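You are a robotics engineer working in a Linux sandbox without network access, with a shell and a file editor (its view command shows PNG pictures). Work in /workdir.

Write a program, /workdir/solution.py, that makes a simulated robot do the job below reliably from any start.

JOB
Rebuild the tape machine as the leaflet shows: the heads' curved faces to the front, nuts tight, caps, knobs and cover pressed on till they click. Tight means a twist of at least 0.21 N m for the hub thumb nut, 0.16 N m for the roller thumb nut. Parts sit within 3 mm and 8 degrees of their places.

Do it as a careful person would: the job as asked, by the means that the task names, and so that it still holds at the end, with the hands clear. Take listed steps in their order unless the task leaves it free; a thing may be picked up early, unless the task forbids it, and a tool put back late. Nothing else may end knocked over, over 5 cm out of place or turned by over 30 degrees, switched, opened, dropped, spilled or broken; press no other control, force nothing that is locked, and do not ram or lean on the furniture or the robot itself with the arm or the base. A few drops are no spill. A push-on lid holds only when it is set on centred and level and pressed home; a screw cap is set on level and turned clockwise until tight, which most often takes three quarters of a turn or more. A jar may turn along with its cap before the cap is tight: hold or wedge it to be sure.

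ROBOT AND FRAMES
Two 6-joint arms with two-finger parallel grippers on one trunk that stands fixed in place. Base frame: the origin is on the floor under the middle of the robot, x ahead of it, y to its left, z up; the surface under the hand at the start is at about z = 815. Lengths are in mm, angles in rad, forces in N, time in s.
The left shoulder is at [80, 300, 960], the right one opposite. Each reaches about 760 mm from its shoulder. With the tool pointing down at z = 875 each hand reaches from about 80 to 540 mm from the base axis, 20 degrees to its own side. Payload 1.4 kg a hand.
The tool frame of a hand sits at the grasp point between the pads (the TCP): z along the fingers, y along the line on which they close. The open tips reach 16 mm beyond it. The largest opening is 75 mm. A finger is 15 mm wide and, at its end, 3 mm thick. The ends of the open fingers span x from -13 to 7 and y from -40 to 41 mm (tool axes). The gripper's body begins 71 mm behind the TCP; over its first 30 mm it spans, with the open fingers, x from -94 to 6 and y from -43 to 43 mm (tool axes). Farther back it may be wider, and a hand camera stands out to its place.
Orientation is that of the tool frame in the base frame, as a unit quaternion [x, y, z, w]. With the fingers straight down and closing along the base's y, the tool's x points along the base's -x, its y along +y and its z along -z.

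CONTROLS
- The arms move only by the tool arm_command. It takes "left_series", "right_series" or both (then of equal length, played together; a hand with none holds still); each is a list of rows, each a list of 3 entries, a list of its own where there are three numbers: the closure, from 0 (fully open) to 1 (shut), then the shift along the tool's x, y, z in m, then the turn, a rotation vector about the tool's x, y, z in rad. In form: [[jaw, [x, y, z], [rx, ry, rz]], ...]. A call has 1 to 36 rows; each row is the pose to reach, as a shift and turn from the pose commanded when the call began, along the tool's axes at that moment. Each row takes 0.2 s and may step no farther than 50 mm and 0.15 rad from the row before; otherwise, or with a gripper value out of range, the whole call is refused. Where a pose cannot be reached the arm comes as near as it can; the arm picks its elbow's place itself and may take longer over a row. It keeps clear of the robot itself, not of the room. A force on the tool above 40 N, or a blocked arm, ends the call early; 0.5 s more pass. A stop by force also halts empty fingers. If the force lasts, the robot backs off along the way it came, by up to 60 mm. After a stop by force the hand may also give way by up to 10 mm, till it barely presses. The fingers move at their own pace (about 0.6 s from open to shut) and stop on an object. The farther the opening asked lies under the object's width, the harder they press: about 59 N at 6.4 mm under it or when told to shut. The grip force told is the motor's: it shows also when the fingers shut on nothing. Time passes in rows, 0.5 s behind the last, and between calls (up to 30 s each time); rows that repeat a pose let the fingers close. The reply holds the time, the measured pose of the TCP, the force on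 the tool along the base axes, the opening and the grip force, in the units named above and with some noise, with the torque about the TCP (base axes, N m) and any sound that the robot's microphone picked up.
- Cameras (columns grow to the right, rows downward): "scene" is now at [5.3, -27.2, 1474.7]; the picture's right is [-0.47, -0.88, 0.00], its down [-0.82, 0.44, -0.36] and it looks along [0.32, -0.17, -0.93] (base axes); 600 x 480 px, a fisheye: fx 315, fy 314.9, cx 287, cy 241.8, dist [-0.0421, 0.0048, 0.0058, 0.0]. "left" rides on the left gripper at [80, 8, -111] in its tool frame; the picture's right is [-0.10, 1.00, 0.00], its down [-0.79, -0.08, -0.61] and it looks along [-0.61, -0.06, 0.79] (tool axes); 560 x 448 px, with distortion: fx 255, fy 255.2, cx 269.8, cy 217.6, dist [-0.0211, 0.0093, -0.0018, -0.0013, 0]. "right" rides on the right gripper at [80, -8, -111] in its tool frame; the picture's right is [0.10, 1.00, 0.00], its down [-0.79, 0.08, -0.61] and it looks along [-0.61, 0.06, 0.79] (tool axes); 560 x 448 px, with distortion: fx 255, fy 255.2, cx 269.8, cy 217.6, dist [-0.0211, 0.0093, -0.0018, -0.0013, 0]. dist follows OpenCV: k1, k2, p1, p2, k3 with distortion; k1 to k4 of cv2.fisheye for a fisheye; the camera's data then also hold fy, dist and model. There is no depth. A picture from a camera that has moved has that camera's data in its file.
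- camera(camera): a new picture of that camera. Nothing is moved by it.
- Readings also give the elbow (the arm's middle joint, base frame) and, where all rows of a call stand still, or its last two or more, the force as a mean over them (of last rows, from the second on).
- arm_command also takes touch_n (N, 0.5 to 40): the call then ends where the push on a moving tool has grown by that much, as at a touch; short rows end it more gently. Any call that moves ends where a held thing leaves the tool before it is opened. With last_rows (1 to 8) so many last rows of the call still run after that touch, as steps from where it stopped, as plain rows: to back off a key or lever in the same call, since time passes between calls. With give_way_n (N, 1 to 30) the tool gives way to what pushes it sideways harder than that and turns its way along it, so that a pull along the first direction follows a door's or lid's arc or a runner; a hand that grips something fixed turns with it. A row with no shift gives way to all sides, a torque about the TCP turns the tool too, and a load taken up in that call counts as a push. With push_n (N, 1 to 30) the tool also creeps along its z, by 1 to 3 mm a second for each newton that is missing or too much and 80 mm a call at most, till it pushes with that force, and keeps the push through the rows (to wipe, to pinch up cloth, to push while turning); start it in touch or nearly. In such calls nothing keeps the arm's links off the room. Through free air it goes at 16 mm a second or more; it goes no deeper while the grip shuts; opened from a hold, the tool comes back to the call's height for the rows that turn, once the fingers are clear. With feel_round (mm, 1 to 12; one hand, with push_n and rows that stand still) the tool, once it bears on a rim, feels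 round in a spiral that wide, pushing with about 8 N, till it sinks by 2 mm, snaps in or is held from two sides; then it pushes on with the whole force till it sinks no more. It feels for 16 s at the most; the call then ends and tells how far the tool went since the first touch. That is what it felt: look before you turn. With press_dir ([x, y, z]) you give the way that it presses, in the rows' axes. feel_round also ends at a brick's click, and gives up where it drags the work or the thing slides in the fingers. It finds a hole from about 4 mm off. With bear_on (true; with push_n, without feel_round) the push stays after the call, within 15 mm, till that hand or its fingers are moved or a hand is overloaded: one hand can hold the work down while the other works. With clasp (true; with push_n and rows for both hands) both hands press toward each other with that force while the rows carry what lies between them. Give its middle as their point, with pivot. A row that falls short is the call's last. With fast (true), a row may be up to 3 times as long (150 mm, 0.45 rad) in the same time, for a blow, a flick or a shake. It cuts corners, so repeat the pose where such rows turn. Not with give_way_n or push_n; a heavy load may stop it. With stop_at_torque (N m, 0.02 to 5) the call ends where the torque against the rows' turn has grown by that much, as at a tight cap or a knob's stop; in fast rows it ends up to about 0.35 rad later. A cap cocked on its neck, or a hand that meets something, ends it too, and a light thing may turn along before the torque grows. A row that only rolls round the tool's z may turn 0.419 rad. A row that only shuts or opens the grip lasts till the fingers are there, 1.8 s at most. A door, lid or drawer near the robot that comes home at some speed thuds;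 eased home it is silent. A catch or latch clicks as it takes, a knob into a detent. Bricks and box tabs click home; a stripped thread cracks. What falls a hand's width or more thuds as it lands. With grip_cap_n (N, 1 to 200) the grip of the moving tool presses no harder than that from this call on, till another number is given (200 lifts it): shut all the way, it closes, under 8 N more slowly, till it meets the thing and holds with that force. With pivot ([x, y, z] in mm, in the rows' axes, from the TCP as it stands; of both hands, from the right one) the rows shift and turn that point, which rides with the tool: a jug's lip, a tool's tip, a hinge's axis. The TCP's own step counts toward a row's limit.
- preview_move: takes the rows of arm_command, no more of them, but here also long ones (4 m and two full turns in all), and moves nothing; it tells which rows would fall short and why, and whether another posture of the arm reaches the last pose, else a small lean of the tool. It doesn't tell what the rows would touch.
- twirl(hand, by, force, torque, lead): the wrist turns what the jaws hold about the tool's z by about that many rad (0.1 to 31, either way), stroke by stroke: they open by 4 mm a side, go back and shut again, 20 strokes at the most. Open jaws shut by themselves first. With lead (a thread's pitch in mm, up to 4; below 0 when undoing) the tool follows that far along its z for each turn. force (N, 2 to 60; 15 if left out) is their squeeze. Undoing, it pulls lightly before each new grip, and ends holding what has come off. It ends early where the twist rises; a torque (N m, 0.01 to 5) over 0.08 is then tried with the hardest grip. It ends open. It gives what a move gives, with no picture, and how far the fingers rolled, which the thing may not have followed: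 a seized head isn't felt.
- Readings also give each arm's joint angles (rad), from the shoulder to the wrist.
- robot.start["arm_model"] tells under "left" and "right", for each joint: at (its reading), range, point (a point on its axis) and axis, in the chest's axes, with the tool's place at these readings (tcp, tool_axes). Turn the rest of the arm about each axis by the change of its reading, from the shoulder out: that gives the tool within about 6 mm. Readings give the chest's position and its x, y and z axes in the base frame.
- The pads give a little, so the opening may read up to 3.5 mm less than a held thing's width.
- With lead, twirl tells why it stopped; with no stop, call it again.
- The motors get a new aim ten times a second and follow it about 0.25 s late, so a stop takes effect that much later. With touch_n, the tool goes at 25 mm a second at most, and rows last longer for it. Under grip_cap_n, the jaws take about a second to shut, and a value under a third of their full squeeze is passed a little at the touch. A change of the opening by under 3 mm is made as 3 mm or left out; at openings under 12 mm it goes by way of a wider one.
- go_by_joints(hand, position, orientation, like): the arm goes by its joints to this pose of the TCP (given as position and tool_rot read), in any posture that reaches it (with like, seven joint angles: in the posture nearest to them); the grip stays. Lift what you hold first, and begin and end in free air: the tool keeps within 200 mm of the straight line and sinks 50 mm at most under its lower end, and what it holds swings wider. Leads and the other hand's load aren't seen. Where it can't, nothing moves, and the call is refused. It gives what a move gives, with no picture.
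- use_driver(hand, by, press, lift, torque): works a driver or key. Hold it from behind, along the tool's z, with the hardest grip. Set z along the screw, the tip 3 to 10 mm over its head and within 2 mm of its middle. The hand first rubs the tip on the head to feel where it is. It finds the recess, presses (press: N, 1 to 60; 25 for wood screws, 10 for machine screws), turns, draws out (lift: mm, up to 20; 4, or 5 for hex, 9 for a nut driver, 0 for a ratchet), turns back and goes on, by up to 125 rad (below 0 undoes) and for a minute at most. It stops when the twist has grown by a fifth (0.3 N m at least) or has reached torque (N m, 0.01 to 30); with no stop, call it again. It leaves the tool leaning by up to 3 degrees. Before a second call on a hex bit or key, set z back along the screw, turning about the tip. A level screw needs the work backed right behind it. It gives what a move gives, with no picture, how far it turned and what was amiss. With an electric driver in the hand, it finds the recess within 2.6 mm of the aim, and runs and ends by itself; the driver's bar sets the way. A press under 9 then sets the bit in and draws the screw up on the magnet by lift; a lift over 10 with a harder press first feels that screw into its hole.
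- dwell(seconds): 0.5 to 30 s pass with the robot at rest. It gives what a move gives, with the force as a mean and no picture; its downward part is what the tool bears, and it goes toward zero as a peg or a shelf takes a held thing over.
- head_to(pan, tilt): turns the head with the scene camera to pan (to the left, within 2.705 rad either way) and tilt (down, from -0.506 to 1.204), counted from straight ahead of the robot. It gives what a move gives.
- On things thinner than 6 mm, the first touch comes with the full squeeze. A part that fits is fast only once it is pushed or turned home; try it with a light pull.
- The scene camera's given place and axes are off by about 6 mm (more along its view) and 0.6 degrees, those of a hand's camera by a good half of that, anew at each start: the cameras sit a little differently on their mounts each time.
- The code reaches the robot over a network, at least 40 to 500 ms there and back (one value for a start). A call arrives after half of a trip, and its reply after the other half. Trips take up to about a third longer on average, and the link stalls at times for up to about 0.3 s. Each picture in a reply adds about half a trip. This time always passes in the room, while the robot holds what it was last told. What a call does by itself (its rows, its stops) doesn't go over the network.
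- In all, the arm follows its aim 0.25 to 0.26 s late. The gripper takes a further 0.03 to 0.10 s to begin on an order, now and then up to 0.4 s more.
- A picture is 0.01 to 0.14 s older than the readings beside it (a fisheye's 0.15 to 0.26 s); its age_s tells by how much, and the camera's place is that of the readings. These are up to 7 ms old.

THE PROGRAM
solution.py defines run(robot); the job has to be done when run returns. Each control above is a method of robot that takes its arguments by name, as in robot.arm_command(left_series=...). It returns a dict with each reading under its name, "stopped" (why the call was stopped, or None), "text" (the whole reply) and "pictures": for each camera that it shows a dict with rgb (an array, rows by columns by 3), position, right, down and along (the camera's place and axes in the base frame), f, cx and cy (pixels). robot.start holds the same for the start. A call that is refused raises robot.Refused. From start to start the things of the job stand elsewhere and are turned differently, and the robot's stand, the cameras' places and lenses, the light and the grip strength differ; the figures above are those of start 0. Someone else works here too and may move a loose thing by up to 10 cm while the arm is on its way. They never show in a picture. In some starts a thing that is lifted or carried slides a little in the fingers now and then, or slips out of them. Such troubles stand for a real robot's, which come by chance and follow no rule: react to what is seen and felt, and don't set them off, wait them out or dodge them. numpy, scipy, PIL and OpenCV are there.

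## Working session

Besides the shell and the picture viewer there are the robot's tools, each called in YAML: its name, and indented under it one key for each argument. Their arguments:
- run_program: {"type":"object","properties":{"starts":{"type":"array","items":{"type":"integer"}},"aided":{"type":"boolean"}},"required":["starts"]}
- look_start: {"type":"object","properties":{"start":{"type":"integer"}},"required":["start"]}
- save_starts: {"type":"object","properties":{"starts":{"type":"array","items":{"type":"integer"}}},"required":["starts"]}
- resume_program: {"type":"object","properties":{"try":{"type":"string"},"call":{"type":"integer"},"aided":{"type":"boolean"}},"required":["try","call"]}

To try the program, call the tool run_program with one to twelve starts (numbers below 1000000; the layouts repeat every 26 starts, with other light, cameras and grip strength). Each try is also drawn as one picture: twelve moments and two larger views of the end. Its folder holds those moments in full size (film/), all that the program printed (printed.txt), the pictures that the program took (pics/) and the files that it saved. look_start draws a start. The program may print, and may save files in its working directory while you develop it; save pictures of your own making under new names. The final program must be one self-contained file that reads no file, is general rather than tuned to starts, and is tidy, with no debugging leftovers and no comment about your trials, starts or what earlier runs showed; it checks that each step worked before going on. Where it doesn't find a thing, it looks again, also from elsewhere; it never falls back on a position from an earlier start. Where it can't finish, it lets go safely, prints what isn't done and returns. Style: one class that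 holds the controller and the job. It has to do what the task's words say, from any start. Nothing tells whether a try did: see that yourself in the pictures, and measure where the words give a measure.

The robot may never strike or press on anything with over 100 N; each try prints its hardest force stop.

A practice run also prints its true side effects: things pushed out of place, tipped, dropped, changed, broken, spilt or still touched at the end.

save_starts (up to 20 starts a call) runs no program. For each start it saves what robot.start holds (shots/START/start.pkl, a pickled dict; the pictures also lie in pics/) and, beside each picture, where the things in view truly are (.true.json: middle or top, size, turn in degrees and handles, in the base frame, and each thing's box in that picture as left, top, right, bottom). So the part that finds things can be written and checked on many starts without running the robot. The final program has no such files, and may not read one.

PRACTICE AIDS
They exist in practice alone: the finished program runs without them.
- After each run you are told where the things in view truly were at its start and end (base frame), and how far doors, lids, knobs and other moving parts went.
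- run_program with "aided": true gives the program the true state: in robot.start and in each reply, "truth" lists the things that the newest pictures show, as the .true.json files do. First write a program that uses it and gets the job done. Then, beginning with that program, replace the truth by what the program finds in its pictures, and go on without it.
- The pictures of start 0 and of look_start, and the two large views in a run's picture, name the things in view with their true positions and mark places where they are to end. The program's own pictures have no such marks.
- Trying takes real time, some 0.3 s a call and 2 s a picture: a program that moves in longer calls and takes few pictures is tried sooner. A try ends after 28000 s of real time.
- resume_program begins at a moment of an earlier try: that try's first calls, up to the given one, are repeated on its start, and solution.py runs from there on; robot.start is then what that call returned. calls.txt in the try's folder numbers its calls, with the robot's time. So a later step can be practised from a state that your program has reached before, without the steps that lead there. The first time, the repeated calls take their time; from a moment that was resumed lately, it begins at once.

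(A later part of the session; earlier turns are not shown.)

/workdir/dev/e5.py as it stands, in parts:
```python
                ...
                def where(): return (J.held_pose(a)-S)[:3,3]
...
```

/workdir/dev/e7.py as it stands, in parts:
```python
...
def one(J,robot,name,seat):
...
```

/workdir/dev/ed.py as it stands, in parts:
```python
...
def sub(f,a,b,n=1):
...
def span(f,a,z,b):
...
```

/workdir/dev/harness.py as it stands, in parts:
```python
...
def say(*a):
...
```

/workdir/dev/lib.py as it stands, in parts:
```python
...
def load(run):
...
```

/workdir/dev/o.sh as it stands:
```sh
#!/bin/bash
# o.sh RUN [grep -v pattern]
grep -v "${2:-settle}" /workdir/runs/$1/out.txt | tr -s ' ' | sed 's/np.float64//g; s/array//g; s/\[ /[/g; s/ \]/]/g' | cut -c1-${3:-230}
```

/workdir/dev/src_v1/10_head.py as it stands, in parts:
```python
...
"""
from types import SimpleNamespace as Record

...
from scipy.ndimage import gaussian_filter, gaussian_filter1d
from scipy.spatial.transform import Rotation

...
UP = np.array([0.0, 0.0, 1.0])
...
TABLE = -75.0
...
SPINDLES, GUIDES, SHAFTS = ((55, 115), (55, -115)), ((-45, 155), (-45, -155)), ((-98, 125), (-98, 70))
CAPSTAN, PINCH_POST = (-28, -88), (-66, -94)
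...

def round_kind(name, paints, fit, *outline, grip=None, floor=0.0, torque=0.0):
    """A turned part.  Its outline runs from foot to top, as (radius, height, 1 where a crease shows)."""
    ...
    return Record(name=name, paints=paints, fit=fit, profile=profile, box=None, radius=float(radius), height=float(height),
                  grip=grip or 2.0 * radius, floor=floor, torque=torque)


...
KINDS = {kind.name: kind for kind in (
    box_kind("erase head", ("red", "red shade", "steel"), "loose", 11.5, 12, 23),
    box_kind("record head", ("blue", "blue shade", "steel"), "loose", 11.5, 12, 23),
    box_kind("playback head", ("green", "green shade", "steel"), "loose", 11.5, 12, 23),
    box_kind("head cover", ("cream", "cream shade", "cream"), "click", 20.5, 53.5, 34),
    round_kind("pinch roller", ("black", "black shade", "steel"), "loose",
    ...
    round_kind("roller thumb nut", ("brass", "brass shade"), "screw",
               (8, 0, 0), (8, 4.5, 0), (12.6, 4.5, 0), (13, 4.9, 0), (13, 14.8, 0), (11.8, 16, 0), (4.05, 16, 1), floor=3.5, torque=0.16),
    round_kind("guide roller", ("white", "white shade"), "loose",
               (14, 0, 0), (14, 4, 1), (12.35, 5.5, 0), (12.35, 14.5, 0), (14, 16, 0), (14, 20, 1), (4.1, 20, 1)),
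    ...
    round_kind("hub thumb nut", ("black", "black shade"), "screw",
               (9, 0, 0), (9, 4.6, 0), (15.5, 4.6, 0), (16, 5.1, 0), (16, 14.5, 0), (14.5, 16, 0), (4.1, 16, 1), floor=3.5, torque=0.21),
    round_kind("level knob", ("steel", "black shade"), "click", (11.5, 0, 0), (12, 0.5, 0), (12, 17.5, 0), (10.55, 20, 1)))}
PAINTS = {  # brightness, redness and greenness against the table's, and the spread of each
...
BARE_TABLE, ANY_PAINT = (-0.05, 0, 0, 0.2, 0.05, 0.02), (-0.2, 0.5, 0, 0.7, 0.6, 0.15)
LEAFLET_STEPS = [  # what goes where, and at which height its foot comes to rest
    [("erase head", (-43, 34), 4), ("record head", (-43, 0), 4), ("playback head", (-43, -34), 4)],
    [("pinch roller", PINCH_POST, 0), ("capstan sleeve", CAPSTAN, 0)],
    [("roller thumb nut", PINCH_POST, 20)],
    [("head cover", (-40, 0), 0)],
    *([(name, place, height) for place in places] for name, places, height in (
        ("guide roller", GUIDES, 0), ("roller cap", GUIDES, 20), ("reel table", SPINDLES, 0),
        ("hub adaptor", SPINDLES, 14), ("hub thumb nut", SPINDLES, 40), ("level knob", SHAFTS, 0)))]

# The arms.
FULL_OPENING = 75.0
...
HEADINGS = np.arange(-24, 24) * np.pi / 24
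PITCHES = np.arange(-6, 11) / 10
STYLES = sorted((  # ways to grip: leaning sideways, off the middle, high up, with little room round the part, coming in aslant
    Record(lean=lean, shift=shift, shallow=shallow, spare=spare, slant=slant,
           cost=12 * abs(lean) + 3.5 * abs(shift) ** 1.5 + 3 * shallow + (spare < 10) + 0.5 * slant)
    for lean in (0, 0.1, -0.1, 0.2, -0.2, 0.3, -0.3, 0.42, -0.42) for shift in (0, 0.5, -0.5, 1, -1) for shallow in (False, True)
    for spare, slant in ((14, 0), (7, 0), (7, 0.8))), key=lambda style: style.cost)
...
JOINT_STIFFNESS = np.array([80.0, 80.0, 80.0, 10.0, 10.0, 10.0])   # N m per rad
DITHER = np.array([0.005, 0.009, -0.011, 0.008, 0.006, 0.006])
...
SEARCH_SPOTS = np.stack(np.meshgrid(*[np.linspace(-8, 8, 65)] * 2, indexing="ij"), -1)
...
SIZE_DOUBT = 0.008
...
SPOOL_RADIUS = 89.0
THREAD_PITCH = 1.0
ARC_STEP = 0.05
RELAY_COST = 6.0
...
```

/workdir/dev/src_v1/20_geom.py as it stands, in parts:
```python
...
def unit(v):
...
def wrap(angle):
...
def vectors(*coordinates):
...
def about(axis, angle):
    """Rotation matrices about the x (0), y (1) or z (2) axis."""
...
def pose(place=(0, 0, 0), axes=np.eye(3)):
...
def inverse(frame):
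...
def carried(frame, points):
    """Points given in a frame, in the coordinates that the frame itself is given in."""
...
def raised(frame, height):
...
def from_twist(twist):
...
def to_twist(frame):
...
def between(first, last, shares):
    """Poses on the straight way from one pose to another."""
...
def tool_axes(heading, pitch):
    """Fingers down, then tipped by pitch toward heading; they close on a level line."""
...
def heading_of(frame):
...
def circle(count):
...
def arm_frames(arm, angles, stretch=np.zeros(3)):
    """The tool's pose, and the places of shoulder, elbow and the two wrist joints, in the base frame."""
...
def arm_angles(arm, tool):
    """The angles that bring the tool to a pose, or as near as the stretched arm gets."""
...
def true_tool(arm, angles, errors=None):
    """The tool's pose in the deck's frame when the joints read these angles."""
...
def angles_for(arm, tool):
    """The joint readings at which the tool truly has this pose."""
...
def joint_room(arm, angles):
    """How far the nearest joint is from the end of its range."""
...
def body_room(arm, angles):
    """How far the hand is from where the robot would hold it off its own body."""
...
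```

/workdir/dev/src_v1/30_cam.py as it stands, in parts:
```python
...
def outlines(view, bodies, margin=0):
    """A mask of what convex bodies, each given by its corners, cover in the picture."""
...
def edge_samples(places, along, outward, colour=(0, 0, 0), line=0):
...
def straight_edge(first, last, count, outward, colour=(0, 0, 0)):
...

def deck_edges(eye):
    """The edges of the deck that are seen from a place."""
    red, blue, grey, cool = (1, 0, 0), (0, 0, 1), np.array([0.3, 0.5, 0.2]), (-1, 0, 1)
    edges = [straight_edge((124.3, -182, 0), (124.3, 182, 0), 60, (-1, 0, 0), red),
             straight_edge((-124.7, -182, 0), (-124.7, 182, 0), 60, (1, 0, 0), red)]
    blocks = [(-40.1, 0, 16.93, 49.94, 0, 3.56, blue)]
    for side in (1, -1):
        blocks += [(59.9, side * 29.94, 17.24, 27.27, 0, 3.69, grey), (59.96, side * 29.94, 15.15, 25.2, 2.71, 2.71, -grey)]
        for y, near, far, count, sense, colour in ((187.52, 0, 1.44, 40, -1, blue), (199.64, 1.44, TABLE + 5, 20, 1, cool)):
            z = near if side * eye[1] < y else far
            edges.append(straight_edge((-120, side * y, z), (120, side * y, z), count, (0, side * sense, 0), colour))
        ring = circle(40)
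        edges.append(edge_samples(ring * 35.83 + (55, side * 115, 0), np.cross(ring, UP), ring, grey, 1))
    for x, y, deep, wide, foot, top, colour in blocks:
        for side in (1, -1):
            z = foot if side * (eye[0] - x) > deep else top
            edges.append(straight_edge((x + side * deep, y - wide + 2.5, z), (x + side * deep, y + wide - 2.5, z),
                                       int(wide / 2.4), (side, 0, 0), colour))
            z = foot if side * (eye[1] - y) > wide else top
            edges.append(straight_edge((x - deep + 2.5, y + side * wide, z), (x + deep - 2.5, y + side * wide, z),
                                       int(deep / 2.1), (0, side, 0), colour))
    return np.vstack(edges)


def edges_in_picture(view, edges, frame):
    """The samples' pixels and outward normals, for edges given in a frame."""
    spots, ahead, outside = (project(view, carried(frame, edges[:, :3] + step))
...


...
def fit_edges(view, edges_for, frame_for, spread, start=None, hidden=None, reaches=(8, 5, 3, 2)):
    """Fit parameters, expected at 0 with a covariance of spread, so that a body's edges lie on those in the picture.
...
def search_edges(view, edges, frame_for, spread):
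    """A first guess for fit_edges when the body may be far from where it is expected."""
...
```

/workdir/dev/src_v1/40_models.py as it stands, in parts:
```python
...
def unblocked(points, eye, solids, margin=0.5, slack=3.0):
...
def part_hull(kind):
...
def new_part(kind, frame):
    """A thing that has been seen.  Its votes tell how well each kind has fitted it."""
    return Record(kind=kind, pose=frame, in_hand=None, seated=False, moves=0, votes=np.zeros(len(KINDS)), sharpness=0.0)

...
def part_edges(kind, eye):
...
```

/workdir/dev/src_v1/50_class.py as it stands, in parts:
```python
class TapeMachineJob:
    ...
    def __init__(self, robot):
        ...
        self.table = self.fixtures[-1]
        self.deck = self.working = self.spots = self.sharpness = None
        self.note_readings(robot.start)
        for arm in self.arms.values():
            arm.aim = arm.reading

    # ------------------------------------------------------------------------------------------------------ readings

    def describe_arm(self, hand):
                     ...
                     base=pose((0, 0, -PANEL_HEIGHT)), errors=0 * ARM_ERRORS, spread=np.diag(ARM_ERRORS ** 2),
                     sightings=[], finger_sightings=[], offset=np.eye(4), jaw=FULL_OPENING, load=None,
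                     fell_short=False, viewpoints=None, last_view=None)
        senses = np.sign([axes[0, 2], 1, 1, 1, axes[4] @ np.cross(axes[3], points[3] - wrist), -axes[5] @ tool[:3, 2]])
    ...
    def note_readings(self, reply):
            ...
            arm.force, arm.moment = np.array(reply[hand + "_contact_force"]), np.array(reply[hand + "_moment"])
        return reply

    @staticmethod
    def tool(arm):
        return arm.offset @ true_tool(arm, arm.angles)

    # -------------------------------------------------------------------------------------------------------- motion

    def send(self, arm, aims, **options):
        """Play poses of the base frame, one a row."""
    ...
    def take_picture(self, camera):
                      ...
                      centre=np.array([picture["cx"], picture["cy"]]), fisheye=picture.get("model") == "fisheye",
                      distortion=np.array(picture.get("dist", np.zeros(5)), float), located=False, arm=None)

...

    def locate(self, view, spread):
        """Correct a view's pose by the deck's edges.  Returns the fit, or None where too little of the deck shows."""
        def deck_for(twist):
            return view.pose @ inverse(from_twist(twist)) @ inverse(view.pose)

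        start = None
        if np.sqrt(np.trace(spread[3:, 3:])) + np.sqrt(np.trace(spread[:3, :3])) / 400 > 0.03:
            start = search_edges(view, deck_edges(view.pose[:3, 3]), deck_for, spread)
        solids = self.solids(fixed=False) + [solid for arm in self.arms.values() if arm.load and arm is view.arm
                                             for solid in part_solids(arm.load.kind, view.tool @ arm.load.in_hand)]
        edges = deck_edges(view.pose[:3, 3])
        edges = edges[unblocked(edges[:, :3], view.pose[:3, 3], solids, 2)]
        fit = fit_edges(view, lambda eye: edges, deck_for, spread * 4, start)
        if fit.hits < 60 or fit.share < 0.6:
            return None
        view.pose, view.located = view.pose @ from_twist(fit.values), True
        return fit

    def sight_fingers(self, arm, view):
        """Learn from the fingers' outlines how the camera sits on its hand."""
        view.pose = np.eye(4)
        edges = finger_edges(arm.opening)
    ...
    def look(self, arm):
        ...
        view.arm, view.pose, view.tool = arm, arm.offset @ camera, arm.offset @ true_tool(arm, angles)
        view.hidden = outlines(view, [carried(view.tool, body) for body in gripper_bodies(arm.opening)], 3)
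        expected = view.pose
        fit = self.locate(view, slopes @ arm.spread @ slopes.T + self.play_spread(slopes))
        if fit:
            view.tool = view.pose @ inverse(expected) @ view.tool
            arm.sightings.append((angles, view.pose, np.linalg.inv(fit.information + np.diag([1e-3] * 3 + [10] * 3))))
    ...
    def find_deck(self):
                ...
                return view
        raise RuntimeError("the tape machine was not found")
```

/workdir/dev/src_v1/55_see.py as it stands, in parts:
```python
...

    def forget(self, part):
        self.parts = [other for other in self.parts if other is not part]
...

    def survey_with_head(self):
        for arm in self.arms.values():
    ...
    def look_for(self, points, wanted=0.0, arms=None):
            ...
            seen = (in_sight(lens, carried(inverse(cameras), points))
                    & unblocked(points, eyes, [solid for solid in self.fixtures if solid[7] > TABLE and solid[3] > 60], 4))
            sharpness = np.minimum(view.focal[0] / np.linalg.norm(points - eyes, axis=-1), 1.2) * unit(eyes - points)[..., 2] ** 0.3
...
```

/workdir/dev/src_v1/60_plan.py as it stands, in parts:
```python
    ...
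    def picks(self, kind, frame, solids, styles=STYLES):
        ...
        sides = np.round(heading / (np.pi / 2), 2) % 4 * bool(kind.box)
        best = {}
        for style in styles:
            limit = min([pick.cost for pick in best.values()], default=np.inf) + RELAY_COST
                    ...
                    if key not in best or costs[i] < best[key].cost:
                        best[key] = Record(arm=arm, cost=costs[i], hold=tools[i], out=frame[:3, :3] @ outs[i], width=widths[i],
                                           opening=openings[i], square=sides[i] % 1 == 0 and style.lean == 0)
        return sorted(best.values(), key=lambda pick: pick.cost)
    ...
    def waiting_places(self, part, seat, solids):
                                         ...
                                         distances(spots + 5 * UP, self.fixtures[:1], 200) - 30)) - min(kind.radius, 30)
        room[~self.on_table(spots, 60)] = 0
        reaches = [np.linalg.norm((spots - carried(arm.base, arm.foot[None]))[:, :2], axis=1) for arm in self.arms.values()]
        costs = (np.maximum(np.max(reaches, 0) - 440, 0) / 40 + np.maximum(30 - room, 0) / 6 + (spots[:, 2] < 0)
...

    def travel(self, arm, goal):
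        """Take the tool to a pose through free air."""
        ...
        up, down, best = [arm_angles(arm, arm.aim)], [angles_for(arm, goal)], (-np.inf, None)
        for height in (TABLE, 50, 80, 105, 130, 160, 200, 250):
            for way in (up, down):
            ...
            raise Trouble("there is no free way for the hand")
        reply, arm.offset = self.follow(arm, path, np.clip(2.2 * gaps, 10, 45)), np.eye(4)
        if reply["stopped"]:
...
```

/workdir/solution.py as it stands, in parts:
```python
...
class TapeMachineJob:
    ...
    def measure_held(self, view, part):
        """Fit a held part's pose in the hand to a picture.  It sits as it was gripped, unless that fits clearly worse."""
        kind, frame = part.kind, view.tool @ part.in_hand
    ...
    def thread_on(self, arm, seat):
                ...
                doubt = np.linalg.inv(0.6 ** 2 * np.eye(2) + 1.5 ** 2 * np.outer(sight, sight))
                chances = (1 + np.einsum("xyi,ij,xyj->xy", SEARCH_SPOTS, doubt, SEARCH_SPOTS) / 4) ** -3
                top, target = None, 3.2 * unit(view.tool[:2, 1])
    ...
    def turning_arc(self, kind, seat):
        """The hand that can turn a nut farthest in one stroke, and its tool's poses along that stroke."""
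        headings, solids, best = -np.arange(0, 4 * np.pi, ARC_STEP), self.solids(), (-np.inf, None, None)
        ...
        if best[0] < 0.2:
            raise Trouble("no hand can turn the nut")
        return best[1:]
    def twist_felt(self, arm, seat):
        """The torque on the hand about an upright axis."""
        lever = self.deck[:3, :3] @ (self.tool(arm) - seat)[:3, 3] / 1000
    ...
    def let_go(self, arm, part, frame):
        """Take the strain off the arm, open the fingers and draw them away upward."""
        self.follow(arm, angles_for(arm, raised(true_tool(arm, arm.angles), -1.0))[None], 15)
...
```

```bash
cd /workdir/dev; ./o.sh 019_start15 'settle\|turn\|more\|truth\|push' 150 | grep -n -A9 'roller thumb nut' | head -24; python3 - <<'E'
import pickle
L=pickle.load(open('../runs/019_start15/log.pkl','rb'))
for i in range(144,153):
    n,k,r=L[i]; print(i,n,r.get('time'),r.get('right_position'),r.get('right_gripper_width'),[(t['name'],t['centre'],t['tilt']) for t in r.get('truth',[]) if 'roller thumb' in t['name']])
E
```

```text
82:== roller thumb nut 318.8 140 True ('right', (0.2), (0.4), 'pitch', (0.0))
83- measure 142 False [-2.16 -2.2 -2.86 -0.] 63 90
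84- measure 145 False [-2.91 1.54 -3.57 -0.] 54 90
85- down [2.67 -0.95 -6.19]
86- grip 24.7 26.0 [2.62 0.76 -2.81]
87-Traceback (most recent call last):
88- File "solution.py", line 1233, in run
89- experiment(lg)
90- ~~~~~~~~~~^^^^
91- File "solution.py", line 1277, in experiment
144 arm_command 334.5 [425.0, -345.7, 759.4] 40.0 []
145 camera None None None []
146 arm_command 336.4 [425.0, -345.6, 756.3] 40.0 []
147 arm_command 337.7 [425.0, -347.4, 756.1] 24.7 []
148 arm_command 340.4 [430.6, -280.7, 895.9] 0.0 []Traceback (most recent call last):
  File "<stdin>", line 4, in <module>
IndexError: list index out of range
```

```bash
cd /workdir/runs/019_start15; ls film; tail -3 calls.txt; cat printed.txt | tail -5; python3 -c "
import cv2,glob
f=sorted(glob.glob('film/*'));print([cv2.imread(x).shape for x in f[-2:]], cv2.imread('film.png').shape)"
```

```text
00_0s.png
01_16s.png
02_39s.png
03_69s.png
04_86s.png
05_108s.png
06_131s.png
07_159s.png
08_190s.png
09_249s.png
10_294s.png
11_341s.png
146 336.4 s arm_command
147 337.7 s arm_command
148 340.4 s arm_command
    ~~~~~~~~^^^^^^^^^^^^^^^^^^^^^^^
  File "solution.py", line 1015, in travel
    raise Trouble("the hand met something on its way")
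<run_path>.Trouble: the hand met something on its way

[(400, 640, 3), (400, 640, 3)] (1000, 1280, 3)
```

View /workdir/runs/019_start15/film.png

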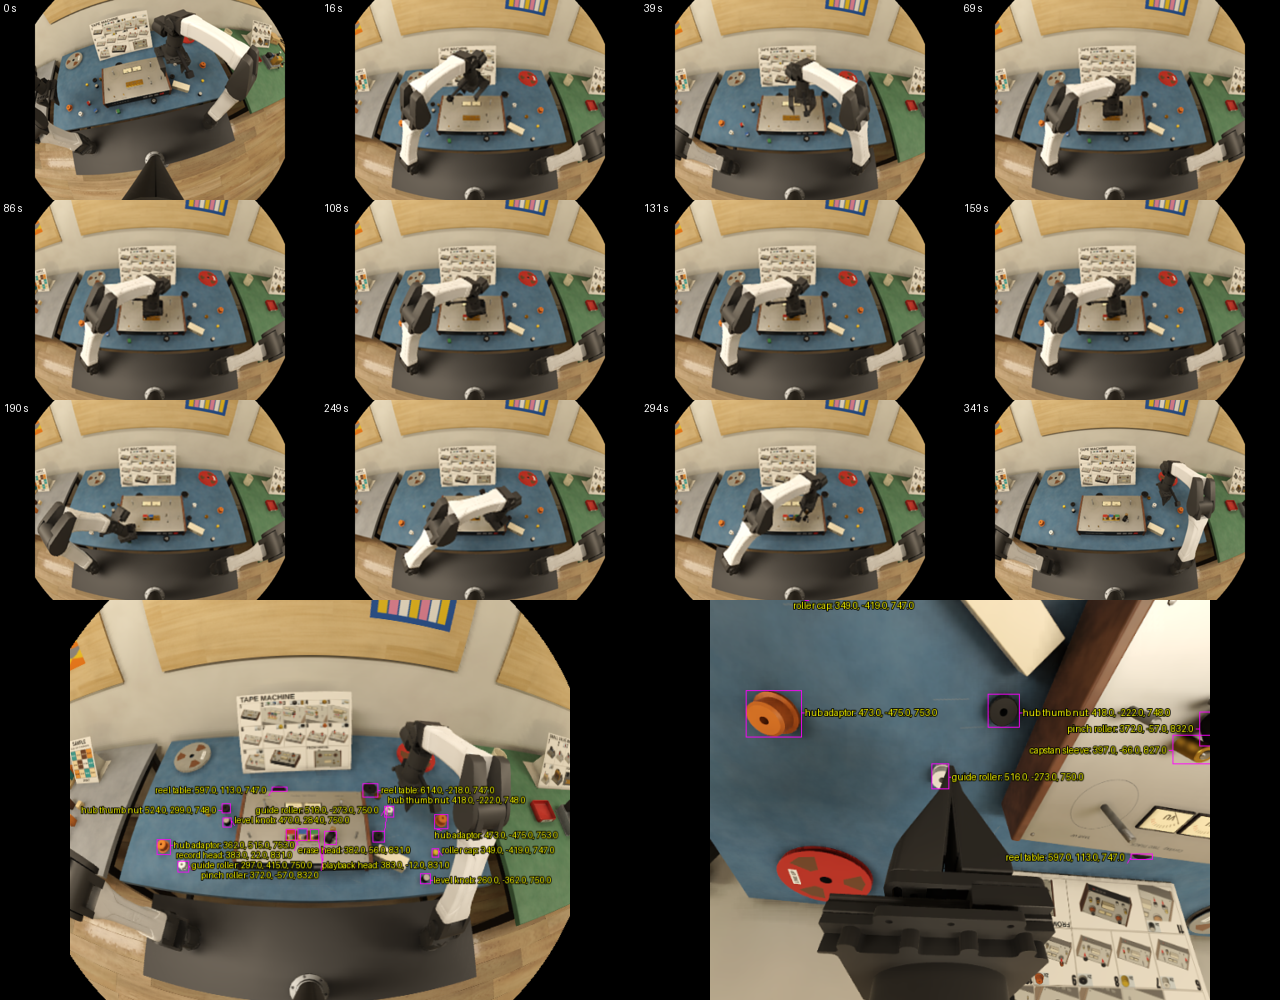

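```bash
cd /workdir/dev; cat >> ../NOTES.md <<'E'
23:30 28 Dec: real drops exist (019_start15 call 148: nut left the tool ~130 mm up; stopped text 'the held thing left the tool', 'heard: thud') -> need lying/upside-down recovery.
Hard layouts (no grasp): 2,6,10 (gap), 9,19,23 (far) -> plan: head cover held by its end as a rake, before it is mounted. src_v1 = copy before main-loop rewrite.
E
python3 - <<'E'
from ed import *
f='src/10_head.py'
sub(f,"grip=None, floor=0.0, torque=0.0):","grip=None, floor=0.0, torque=0.0, pitch=0.0):")
sub(f,"floor=floor, torque=torque)","floor=floor, torque=torque, pitch=pitch)")
sub(f,"(11.8, 16, 0), (4.05, 16, 1), floor=3.5, torque=0.16),","(11.8, 16, 0), (4.05, 16, 1),\n               floor=3.5, torque=0.16, pitch=1.4),")
sub(f,"(14.5, 16, 0), (4.1, 16, 1), floor=3.5, torque=0.21),","(14.5, 16, 0), (4.1, 16, 1),\n               floor=3.5, torque=0.21, pitch=1.2),")
span(f,"LEAFLET_STEPS = [","# The arms.",'''LEAFLET_STEPS = [  # what goes where, and at which height its foot comes to rest
    ("erase head", [(-43, 34)], 4), ("record head", [(-43, 0)], 4), ("playback head", [(-43, -34)], 4),
    ("pinch roller", [PINCH_POST], 0), ("capstan sleeve", [CAPSTAN], 0), ("roller thumb nut", [PINCH_POST], 20),
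    ("head cover", [(-40, 0)], 0), ("guide roller", GUIDES, 0), ("roller cap", GUIDES, 20), ("reel table", SPINDLES, 0),
    ("hub adaptor", SPINDLES, 14), ("hub thumb nut", SPINDLES, 40), ("level knob", SHAFTS, 0)]

''')
sub(f,"THREAD_PITCH = 1.0\n","SUNK_IN = 2.4\n")

f='src/30_cam.py'
span(f,"def deck_edges(eye):","def edges_in_picture",'''def deck_edges(eye):
    """The edges of the deck that are seen from a place, sampled the more closely the nearer they are."""
    red, blue, grey, cool = (1, 0, 0), (0, 0, 1), np.array([0.3, 0.5, 0.2]), (-1, 0, 1)
    edges = [straight_edge((124.3, -182, 0), (124.3, 182, 0), 180, (-1, 0, 0), red),
             straight_edge((-124.7, -182, 0), (-124.7, 182, 0), 180, (1, 0, 0), red)]
    blocks = [(-40.1, 0, 16.93, 49.94, 0, 3.56, blue)]
    for side in (1, -1):
        blocks += [(59.9, side * 29.94, 17.24, 27.27, 0, 3.69, grey), (59.96, side * 29.94, 15.15, 25.2, 2.71, 2.71, -grey)]
        for y, near, far, count, sense, colour in ((187.52, 0, 1.44, 120, -1, blue), (199.64, 1.44, TABLE + 5, 60, 1, cool)):
            z = near if side * eye[1] < y else far
            edges.append(straight_edge((-120, side * y, z), (120, side * y, z), count, (0, side * sense, 0), colour))
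        ring = circle(120)
        edges.append(edge_samples(ring * 35.83 + (55, side * 115, 0), np.cross(ring, UP), ring, grey, 1))
    for x, y, deep, wide, foot, top, colour in blocks:
        for side in (1, -1):
            z = foot if side * (eye[0] - x) > deep else top
            edges.append(straight_edge((x + side * deep, y - wide + 2.5, z), (x + side * deep, y + wide - 2.5, z),
                                       int(wide / 0.8), (side, 0, 0), colour))
            z = foot if side * (eye[1] - y) > wide else top
            edges.append(straight_edge((x - deep + 2.5, y + side * wide, z), (x + deep - 2.5, y + side * wide, z),
                                       int(deep / 0.7), (0, side, 0), colour))
    edges = np.vstack(edges)
    return edges[np.arange(len(edges)) % np.clip(np.round(np.linalg.norm(edges[:, :3] - eye, axis=1) / 75), 1, 3) == 0]


''')

f='src/40_models.py'
sub(f,"in_hand=None, seated=False, moves=0,","in_hand=None, seat=None, seated=False, moves=0,")

f='src/50_class.py'
sub(f,"        self.deck = self.working = self.spots = self.sharpness = None\n","        self.deck = self.working = self.spots = self.sharpness = None\n        self.clicked = False\n")
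sub(f,"            arm.aim = arm.reading\n\n    # ---","            arm.aim = arm.told = arm.reading\n\n    # ---")
sub(f,"fell_short=False, viewpoints=None, last_view=None)","rows=[], bias=np.eye(4), fell_short=False, viewpoints=None, last_view=None)")
sub(f,"        return reply\n\n    @staticmethod\n    def tool(arm):\n        return arm.offset @ true_tool(arm, arm.angles)\n",
'''        self.clicked |= any(sound in reply["text"].partition("heard")[2] for sound in ("snap", "click"))
        return reply

    @staticmethod
    def tool(arm):
        return arm.offset @ true_tool(arm, arm.angles)

    @staticmethod
    def aimed(arm):
        """Where the tool would truly be if the arm stood just as it was last told."""
        return true_tool(arm, arm_angles(arm, arm.aim))

    def held_pose(self, arm):
        return self.tool(arm) @ arm.load.in_hand
''')
span(f,"    def send(self","    @staticmethod\n    def parking_angles",'''    def send(self, arm, aims, wait=True, may_stop=False, **options):
        """Play poses of the base frame, one a row.  Without wait they are kept back, to go out with the next ones.

        Returns whether the robot stopped short of their end.
        """
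        arm.rows += [(float(1 - arm.jaw / FULL_OPENING), aim) for aim in aims]
        arm.aim = aims[-1]
        while wait and arm.rows:
            twists = to_twist(inverse(arm.told) @ np.array([aim for _, aim in arm.rows[:36]]))
            count = np.argmax(np.r_[np.linalg.norm(twists[:, 3:], axis=1), np.inf] > 2.95)
            rows, arm.rows = arm.rows[:count], arm.rows[count:]
            series = [[jaw, (twist[:3] / 1000).tolist(), twist[3:].tolist()] for (jaw, _), twist in zip(rows, twists)]
            try:
                reply = self.note_readings(self.robot.arm_command(**{arm.hand + "_series": series}, **options))
            except self.robot.Refused as refusal:
                arm.rows, arm.aim = [], arm.told
                raise Trouble(f"a move was refused: {refusal}")
            arm.told = rows[-1][1]
            arm.fell_short |= "out of reach" in reply["text"]
            if "out of reach" in reply["text"]: say('  SHORT',reply["text"].partition("the arm can:")[2].split('\\n')[0]) #DBG
            if reply["stopped"]:
                arm.rows, arm.aim, arm.told = [], arm.reading, arm.reading
                if may_stop:
                    return True
                raise Trouble(reply["stopped"])
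        return False

    def follow(self, arm, path, pace=45.0, ending=(), **options):
        """Run through joint angles, given close together, at up to pace mm a row, easing in and out.

        The ending holds joint angles for rows that follow as they are.
        """
        aims = np.concatenate([[arm.aim], arm_frames(arm, path)[0]])
        steps = to_twist(inverse(aims[:-1]) @ aims[1:])
        costs = np.maximum(np.linalg.norm(steps[:, :3], axis=1) / pace,
                           np.linalg.norm(steps[:, 3:], axis=1) / np.minimum(0.4 if options.get("fast") else 0.14, pace / 200))
        covered = np.r_[0, np.cumsum(costs + 1e-9)]
        speeds = np.r_[0.5, np.ones(max(0, int(np.ceil(covered[-1] - 1.35)))), 0.6, 0.25]
        marks = np.interp(np.cumsum(speeds) / speeds.sum() * covered[-1], covered, np.arange(len(covered)))
        index = np.minimum(marks.astype(int), len(steps) - 1)
        rows = aims[index] @ from_twist(steps[index] * (marks - index)[:, None])
        return self.send(arm, np.concatenate([rows, arm_frames(arm, np.reshape(ending, (-1, 6)))[0]]), **options)

    def move_straight(self, arm, goal, pace=25.0, shake=False, **options):
        """With shake, a dying shake at the end frees the joints from their friction."""
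        path = angles_for(arm, between(self.aimed(arm), goal, np.linspace(0.1, 1, 10)))
        ending = path[-1] + np.outer([1.5, 1.5, -1.1, -1.1, 0.8, 0.8, -0.5, -0.5, 0.25, 0], DITHER) if shake else ()
        return self.follow(arm, path, pace, ending, **options)

    def note_bias(self, arm):
        """Note by how much the arm's aim lies off its tool, while that stands in free air."""
        arm.bias = self.aimed(arm) @ inverse(self.tool(arm))

    def shift(self, arm, goal, pace=12.0, **options):
        """Move by as much as the tool truly is from a goal."""
        self.note_bias(arm)
        return self.move_straight(arm, arm.bias @ goal, pace, **options)

    def settle(self, arm, goal, tolerance):
        """Bring the tool to a pose in free air, exactly above all in x and y."""
        for attempt in range(4):
            miss = (goal - self.tool(arm))[:3, 3]
            say('    settle',miss) #DBG
            if np.hypot(*miss[:2]) < tolerance and abs(miss[2]) < 4 or attempt == 3:
                return
            self.shift(arm, between(self.tool(arm), goal, 0.8 if attempt else 1.0), shake=True)

    def set_jaw(self, arm, opening, **options):
        arm.jaw = float(np.clip(opening, 0, FULL_OPENING))
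        return self.send(arm, np.array([arm.aim] * 2), **options)

''')
sub(f,"located=False, arm=None)","located=False, doubt=np.full(3, 10.0), arm=None)")
span(f,"    def locate(self","    def sight_fingers",'''    def locate(self, view, spread):
        """Correct a view's pose by the deck's edges.  Returns the fit, or None where too little of the deck shows."""
        def deck_for(twist):
            return view.pose @ inverse(from_twist(twist)) @ inverse(view.pose)

        edges, fit = deck_edges(view.pose[:3, 3]), None
        edges = edges[unblocked(edges[:, :3], view.pose[:3, 3], self.solids(fixed=False), 2)]
        if np.sqrt(np.trace(spread[3:, 3:])) + np.sqrt(np.trace(spread[:3, :3])) / 400 < 0.03:
            fit = fit_edges(view, lambda eye: edges, deck_for, spread * 4)
        if fit is None or fit.seen > 60 and fit.share < 0.6:
            wider = spread + np.diag([2.5] * 3 + [0.006] * 3) ** 2
            fit = fit_edges(view, lambda eye: edges, deck_for, wider * 4, search_edges(view, edges, deck_for, wider))
        fit = fit if fit.hits >= 50 and fit.share >= 0.6 else None
        if fit:
            view.pose = view.pose @ from_twist(fit.values)
        ahead = view.pose[:3, :3] @ np.c_[np.eye(3), np.cross(np.eye(3), 140 * UP).T]
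        view.doubt = np.sqrt(np.diag(ahead @ (fit.spread if fit else spread * 4) @ ahead.T))
        view.located = bool(fit) and (view.fisheye or view.doubt.max() < 0.8)
        return fit

''')
sub(f,'''        view.hidden = outlines(view, [carried(view.tool, body) for body in gripper_bodies(arm.opening)], 3)
''','''        view.hidden = outlines(view, [carried(view.tool, body) for body in gripper_bodies(arm.opening)], 3)
        if arm.load:
            hull = carried(view.tool @ arm.load.in_hand, part_hull(arm.load.kind))
            view.hidden |= outlines(view, [np.vstack([hull, hull - 6 * UP])], 6)
''')
sub(f,'raise RuntimeError("the tape machine was not found")','raise Trouble("the tape machine was not found")')

f='src/60_plan.py'
sub(f,'''            for arm in self.arms.values():
                costs = self.rate(arm, frame @ tools, outs @ frame[:3, :3].T, openings, solids, min(limit, 1e3) - extra) + extra
''','''            tools_there, outs = frame @ tools, outs @ frame[:3, :3].T
            for arm in self.arms.values():
                blind = ~unblocked(middle, (tools_there @ arm.mount)[:, :3, 3] + outs, self.walls())
                costs = self.rate(arm, tools_there, outs, openings, solids, min(limit, 1e3) - extra) + extra + 2 * blind
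''')
sub(f,"        best = {}\n        for style in styles:","        middle, best = frame[:3, 3] + kind.height / 2 * UP, {}\n        for style in styles:")
sub(f,'''out=frame[:3, :3] @ outs[i], width=widths[i],
                                           opening=openings[i], square''','''out=outs[i], width=widths[i], blind=blind[i],
                                           opening=openings[i], square''')
sub(f,"    @staticmethod\n    def clearance(",'''    def walls(self):
        return [solid for solid in self.fixtures if solid[7] > TABLE + 30 and solid[4] > 100]

    @staticmethod
    def clearance(''')
sub(f,"        room[~self.on_table(spots, 60)] = 0\n","""        unseen = self.spots[self.sharpness < 0.25]
        room[~self.on_table(spots, 60) | (spots[:, 2] < 0) & (cKDTree(unseen).query(spots)[0] < 40 + kind.radius)] = 0
""")
sub(f,"def travel(self, arm, goal):","def travel(self, arm, goal):")
sub(f,"for height in (TABLE, 50, 80,","for height in (-10, 50, 80,")
span(f,"        reply, arm.offset = self.follow(",None,'''        arm.offset, arm.fell_short = np.eye(4), False
        self.follow(arm, path, np.clip(2.2 * gaps, 10, 45))
        if arm.fell_short or np.linalg.norm((arm.aim - arm.reading)[:3, 3]) > 12:
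            arm.aim = arm.told = arm.reading
            self.move_straight(arm, goal, 12)

    def use(self, arm):
        self.working = arm
        for other in self.arms.values():
            if other is not arm:
                self.park(other)

    def park(self, arm):
        goal = self.parking_angles(arm)
        if np.abs(arm.angles - goal).max() > 0.1:
            self.travel(arm, true_tool(arm, goal))
''')
sub('src/10_head.py',"from scipy.spatial.transform","from scipy.spatial import cKDTree\nfrom scipy.spatial.transform")
sub('src/55_see.py',"[solid for solid in self.fixtures if solid[7] > TABLE and solid[3] > 60], 4))","self.walls(), 4))")
E
cat > src/70_act.py <<'E'

    # ------------------------------------------------------------------------------------------------------ measuring

    def fit_standing(self, view, part, frame, spreads):
        """Fit a part that stands near a pose to a picture, with these doubts about its x, y, z and yaw."""
        kind = part.kind
        edges = part_edges(kind, (inverse(frame) @ view.pose)[:3, 3])
        edges = edges[unblocked(carried(frame, edges[:, :3]), view.pose[:3, 3], self.solids(without=part), slack=6)]

        def frame_for(values):
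            return pose(values[..., :3]) @ frame @ pose(axes=about(2, values[..., 3]))

        fit = fit_edges(view, lambda eye: edges, lambda values: swollen(frame_for(values), kind, values[..., 4]),
                        np.diag([*spreads[:3], spreads[3] if kind.box else 1e-3, SIZE_DOUBT]) ** 2,
                        reaches=(10, 7, 5, 3, 2, 2)[2 * (max(spreads) < 2.5):])
        fit.pose = frame_for(fit.values)
        return fit

    def measure(self, view, part, spread):
        """Correct a standing part's place, and the hand's height, by a picture.  Returns whether that shows it."""
        fit = self.fit_standing(view, part, part.pose, (spread, spread, np.clip(view.doubt[2], 0.4, 3.0), 0.15))
        say('  measure',view.call,view.located,view.doubt.round(1),fit.values.round(1),fit.hits,fit.seen) #DBG
        if fit.share < 0.55 or fit.hits < 25:
            return False
        level = pose(-fit.values[2] * UP)
        part.pose, view.arm.offset = level @ fit.pose, level @ view.arm.offset
        return True

    def measure_height(self, arm, part):
        """Look how high a part stands on its post."""
        for attempt in range(3):
            view = self.look_for(part.pose[None, :3, 3] + part.kind.height * UP, arms=[arm]) if attempt else self.look(arm)
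            starts = part.seat @ pose(np.outer(np.arange(0, entry_height(part.seat) + 3, 3), UP), about(2, heading_of(inverse(part.seat) @ part.pose)))
            fit = max((self.fit_standing(view, part, start, (0.5, 0.5, 2, 0.03)) for start in starts), key=lambda fit: fit.hits)
            height = (fit.pose - part.seat)[2, 3]
            say('  height',view.call,view.located,height.round(1),'felt',(part.pose-part.seat)[2,3].round(1),fit.values[:2].round(1),fit.hits,fit.seen,self.check(part)) #DBG
            if fit.share > 0.55 and fit.hits >= 25:
                part.pose = raised(part.pose, (fit.pose - part.pose)[2, 3])
                return height
        self.forget(part)
        raise Trouble(f"the {part.kind.name} is not seen on its post")

    def measure_held(self, view, part):
        """Fit a held part's pose in the hand to a picture.  It sits as it was gripped, unless that fits clearly worse."""
        kind, frame = part.kind, view.tool @ part.in_hand
        ahead = unit(np.cross(view.tool[:3, 1], frame[:3, 2]))
        middle = pose(frame[:3, 3] + frame[:3, 2] * kind.height / 2, np.c_[ahead, np.cross(frame[:3, 2], ahead), frame[:3, 2]])

        def frame_for(values):
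            return middle @ from_twist(values[..., :6]) @ inverse(middle) @ frame

        def fitted(spreads, start=None):
            return fit_edges(view, lambda eye: part_edges(kind, eye), lambda values: swollen(frame_for(values), kind, values[..., 6]),
                             np.diag([*spreads, 0.03 if kind.box else 1e-3, SIZE_DOUBT]) ** 2, start, 0 * view.hidden, (6, 4, 3, 2, 2))

        fit = fitted((1.5, 1.0, 1.2, 0.008, 0.01))
        if fit.share < 0.85 or np.linalg.norm(fit.values[:3]) > 2.5:
            slid = max((fitted((4.0, 1.0, 6.0, 0.008, 0.01), (x, 0, z, 0, 0, 0, 0))
                        for x in (0, -5, 5, -10, 10) for z in (0, -6, -12)), key=lambda fit: fit.hits)
            if slid.hits > fit.hits + 0.05 * fit.seen or slid.hits > 0.95 * fit.hits and slid.values[2] < -3:
                fit = slid
        if fit.share < 0.7:
            tipped = max((fitted((3.0, 1.0, 6.0, 0.015, 0.3), (0, 0, z, 0, tilt, 0, 0))
                          for z in (0, -6) for tilt in (0.15, -0.15, 0.35, -0.35)), key=lambda fit: fit.hits)
            if tipped.share > fit.share + 0.12:
                fit = tipped
        say('  held',view.call,view.located,fit.values[:3].round(1),(fit.values[3:]*100).round(1),fit.hits,fit.seen) #DBG
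        fit.moved = np.linalg.norm(fit.values[:3]) > 2.5 or abs(fit.values[4]) > 0.05
        fit.in_hand = inverse(view.tool) @ frame_for(fit.values)
        return fit

    # ------------------------------------------------------------------------------------------------ moving one part

    def approach(self, part, pick):
        """Bring the open hand over a part and look at it.  Returns whether the grip that was planned still suits it."""
        arm, kind, planned = pick.arm, part.kind, part.pose

        def still_there(view):
            if part.pose[2, 3] < TABLE + 30:
                self.observe(view)
            if part.kind is not kind or not any(part is other for other in self.parts):
                return False
            seen = self.measure(view, part, 4.0)
            if kind.name == "head cover" and abs(heading_of(inverse(planned) @ part.pose)) > np.pi / 2:
                part.pose = part.pose @ pose(axes=about(2, np.pi))
            change = to_twist(inverse(planned) @ part.pose)
            if not seen and part.pose[2, 3] > TABLE + 30:
                self.forget(part)
                return False
            return np.linalg.norm(change[:3]) < 18 and abs(change[5]) < 0.3

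        self.use(arm)
        if pick.blind and not still_there(self.look_for(part.pose[None, :3, 3] + kind.height / 2 * UP, arms=[arm])):
            return False
        arm.jaw = pick.opening
        self.travel(arm, pose(pick.out + 5 * UP) @ part.pose @ pick.hold)
        if not still_there(self.look(arm)):
            return False
        way = angles_for(arm, pose(np.outer((0, 0.3, 0.6, 1), pick.out)) @ part.pose @ pick.hold)
        pick.gap = self.clearance(arm, way, pick.opening, self.solids(without=part)).min()
        return pick.gap > -part.moves and joint_room(arm, way).min() > 0

    def pick_up(self, part, pick):
        """Grip a part that the hand stands over, and begin to lift it."""
        arm, kind = pick.arm, part.kind
        room = min(pick.gap, (pick.opening - pick.width) / 2)
        self.settle(arm, pose(pick.out) @ part.pose @ pick.hold, np.clip(room - 3, 1.2, 3.0))
        self.shift(arm, part.pose @ pick.hold)
        self.measure(self.look(arm), part, 2.0)
        goal = part.pose @ pick.hold
        miss = (goal - self.tool(arm))[:3, 3]
        say('  down',miss) #DBG
        if np.linalg.norm(miss) > 9:
            self.move_straight(arm, pose(pick.out) @ self.aimed(arm), 15)
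            raise Trouble(f"the fingers did not come down round the {kind.name}")
        if np.linalg.norm(miss) > 1.5:
            self.shift(arm, goal, wait=False)
        self.set_jaw(arm, 0)
        say('  grip',arm.opening,pick.width.round(1),(goal - self.tool(arm))[:3, 3]) #DBG
        if not (pick.width - 4.5 < arm.opening < pick.width + 2.5 or not pick.square and arm.opening > 10):
            self.set_jaw(arm, pick.opening, wait=False)
            self.move_straight(arm, pose(pick.out) @ self.aimed(arm), 15)
            self.forget(part)
            raise Trouble(f"what the fingers met is not as wide as the {kind.name}")
        part.in_hand, arm.load, arm.width = inverse(self.tool(arm)) @ part.pose, part, pick.width
        part.in_hand[1, 3] = inverse(pick.hold)[1, 3]
        out = pick.out if part.seat is None else (entry_height(part.seat) + 8 - (part.pose - part.seat)[2, 3]) * UP
        part.seat = None
        self.move_straight(arm, pose(out) @ self.aimed(arm), 15, wait=False)

    def let_go(self, arm, part, frame):
        """Take the strain off the arm, open the fingers and draw them away upward."""
        self.follow(arm, angles_for(arm, raised(true_tool(arm, arm.angles), -1.0))[None], 15, wait=False)
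        self.set_jaw(arm, arm.opening + 9, wait=False)
        part.in_hand, part.pose, arm.load = None, frame, None
        self.move_straight(arm, raised(self.aimed(arm), part.kind.height + 5), 15)

    def put_down(self, arm, frame):
        """Stand the held part on the table or the panel."""
        part = arm.load
        self.travel(arm, raised(frame @ inverse(part.in_hand), 16))
        fit = self.measure_held(self.look(arm), part)
        if fit.share > 0.55:
            part.in_hand = fit.in_hand
        self.shift(arm, raised(frame, -5) @ inverse(part.in_hand), 6)
        self.let_go(arm, part, pose((*self.held_pose(arm)[:2, 3], frame[2, 3]), frame[:3, :3]))
        part.moves, part.sharpness = part.moves + 1, 0.5

    # ------------------------------------------------------------------------------------------------ fitting one part

    def carrying(self, arm, seat, spot, heights):
        """Joint angles that bring the held part's foot to heights over a spot of its seat."""
        return angles_for(arm, arm.bias @ pose(vectors(*spot, heights)) @ seat @ inverse(arm.load.in_hand))

    def peck(self, arm, seat, spot, level, lift, depth=7.0):
        """Lift the held part and set it down on a spot of a level.  Returns where its foot has come to rest.

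        Each joint comes from the same side every time, so that its friction leaves the same lag, which is allowed for.
        """
        path = self.carrying(arm, seat, spot, level + np.r_[lift, np.linspace(lift / 2, -depth, 5)])
        path[0] -= 0.0015 * lift * np.where(path[-1] < path[0] - 0.002, -1, 1)
        clear = max(0, level + lift / 2 - (inverse(arm.bias) @ self.aimed(arm) @ arm.load.in_hand - seat)[2, 3])
        self.follow(arm, np.array([angles_for(arm, raised(self.aimed(arm), clear)), path[0]]), 25, path[1:])
        landed = (self.held_pose(arm) - seat)[:3, 3]
        arm.bias = pose((*0.8 * np.clip(spot - landed[:2], -2.5, 2.5), 0)) @ arm.bias
        say('  peck',np.array(spot),landed,round(level,1)) #DBG
        return landed

    def seek_hole(self, arm, seat, touches, middle, doubt, lift, tries):
        """Peck at the likeliest spots till the held part sinks in.  Each touch on top rules out the spot where it was."""
        offsets = SEARCH_SPOTS - middle
        for _ in range(tries):
            chances = (1 + np.einsum("xyi,ij,xyj->xy", offsets, np.linalg.inv(doubt), offsets) / 4) ** -3
            top = max(touch[2] for touch in touches)
            for touch in touches:
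                near = np.exp(-(np.linalg.norm(SEARCH_SPOTS - touch[:2], axis=2) / 1.1) ** 4)
                chances *= 0.05 + near if touch[2] < top - SUNK_IN else 1 - 0.9 * near
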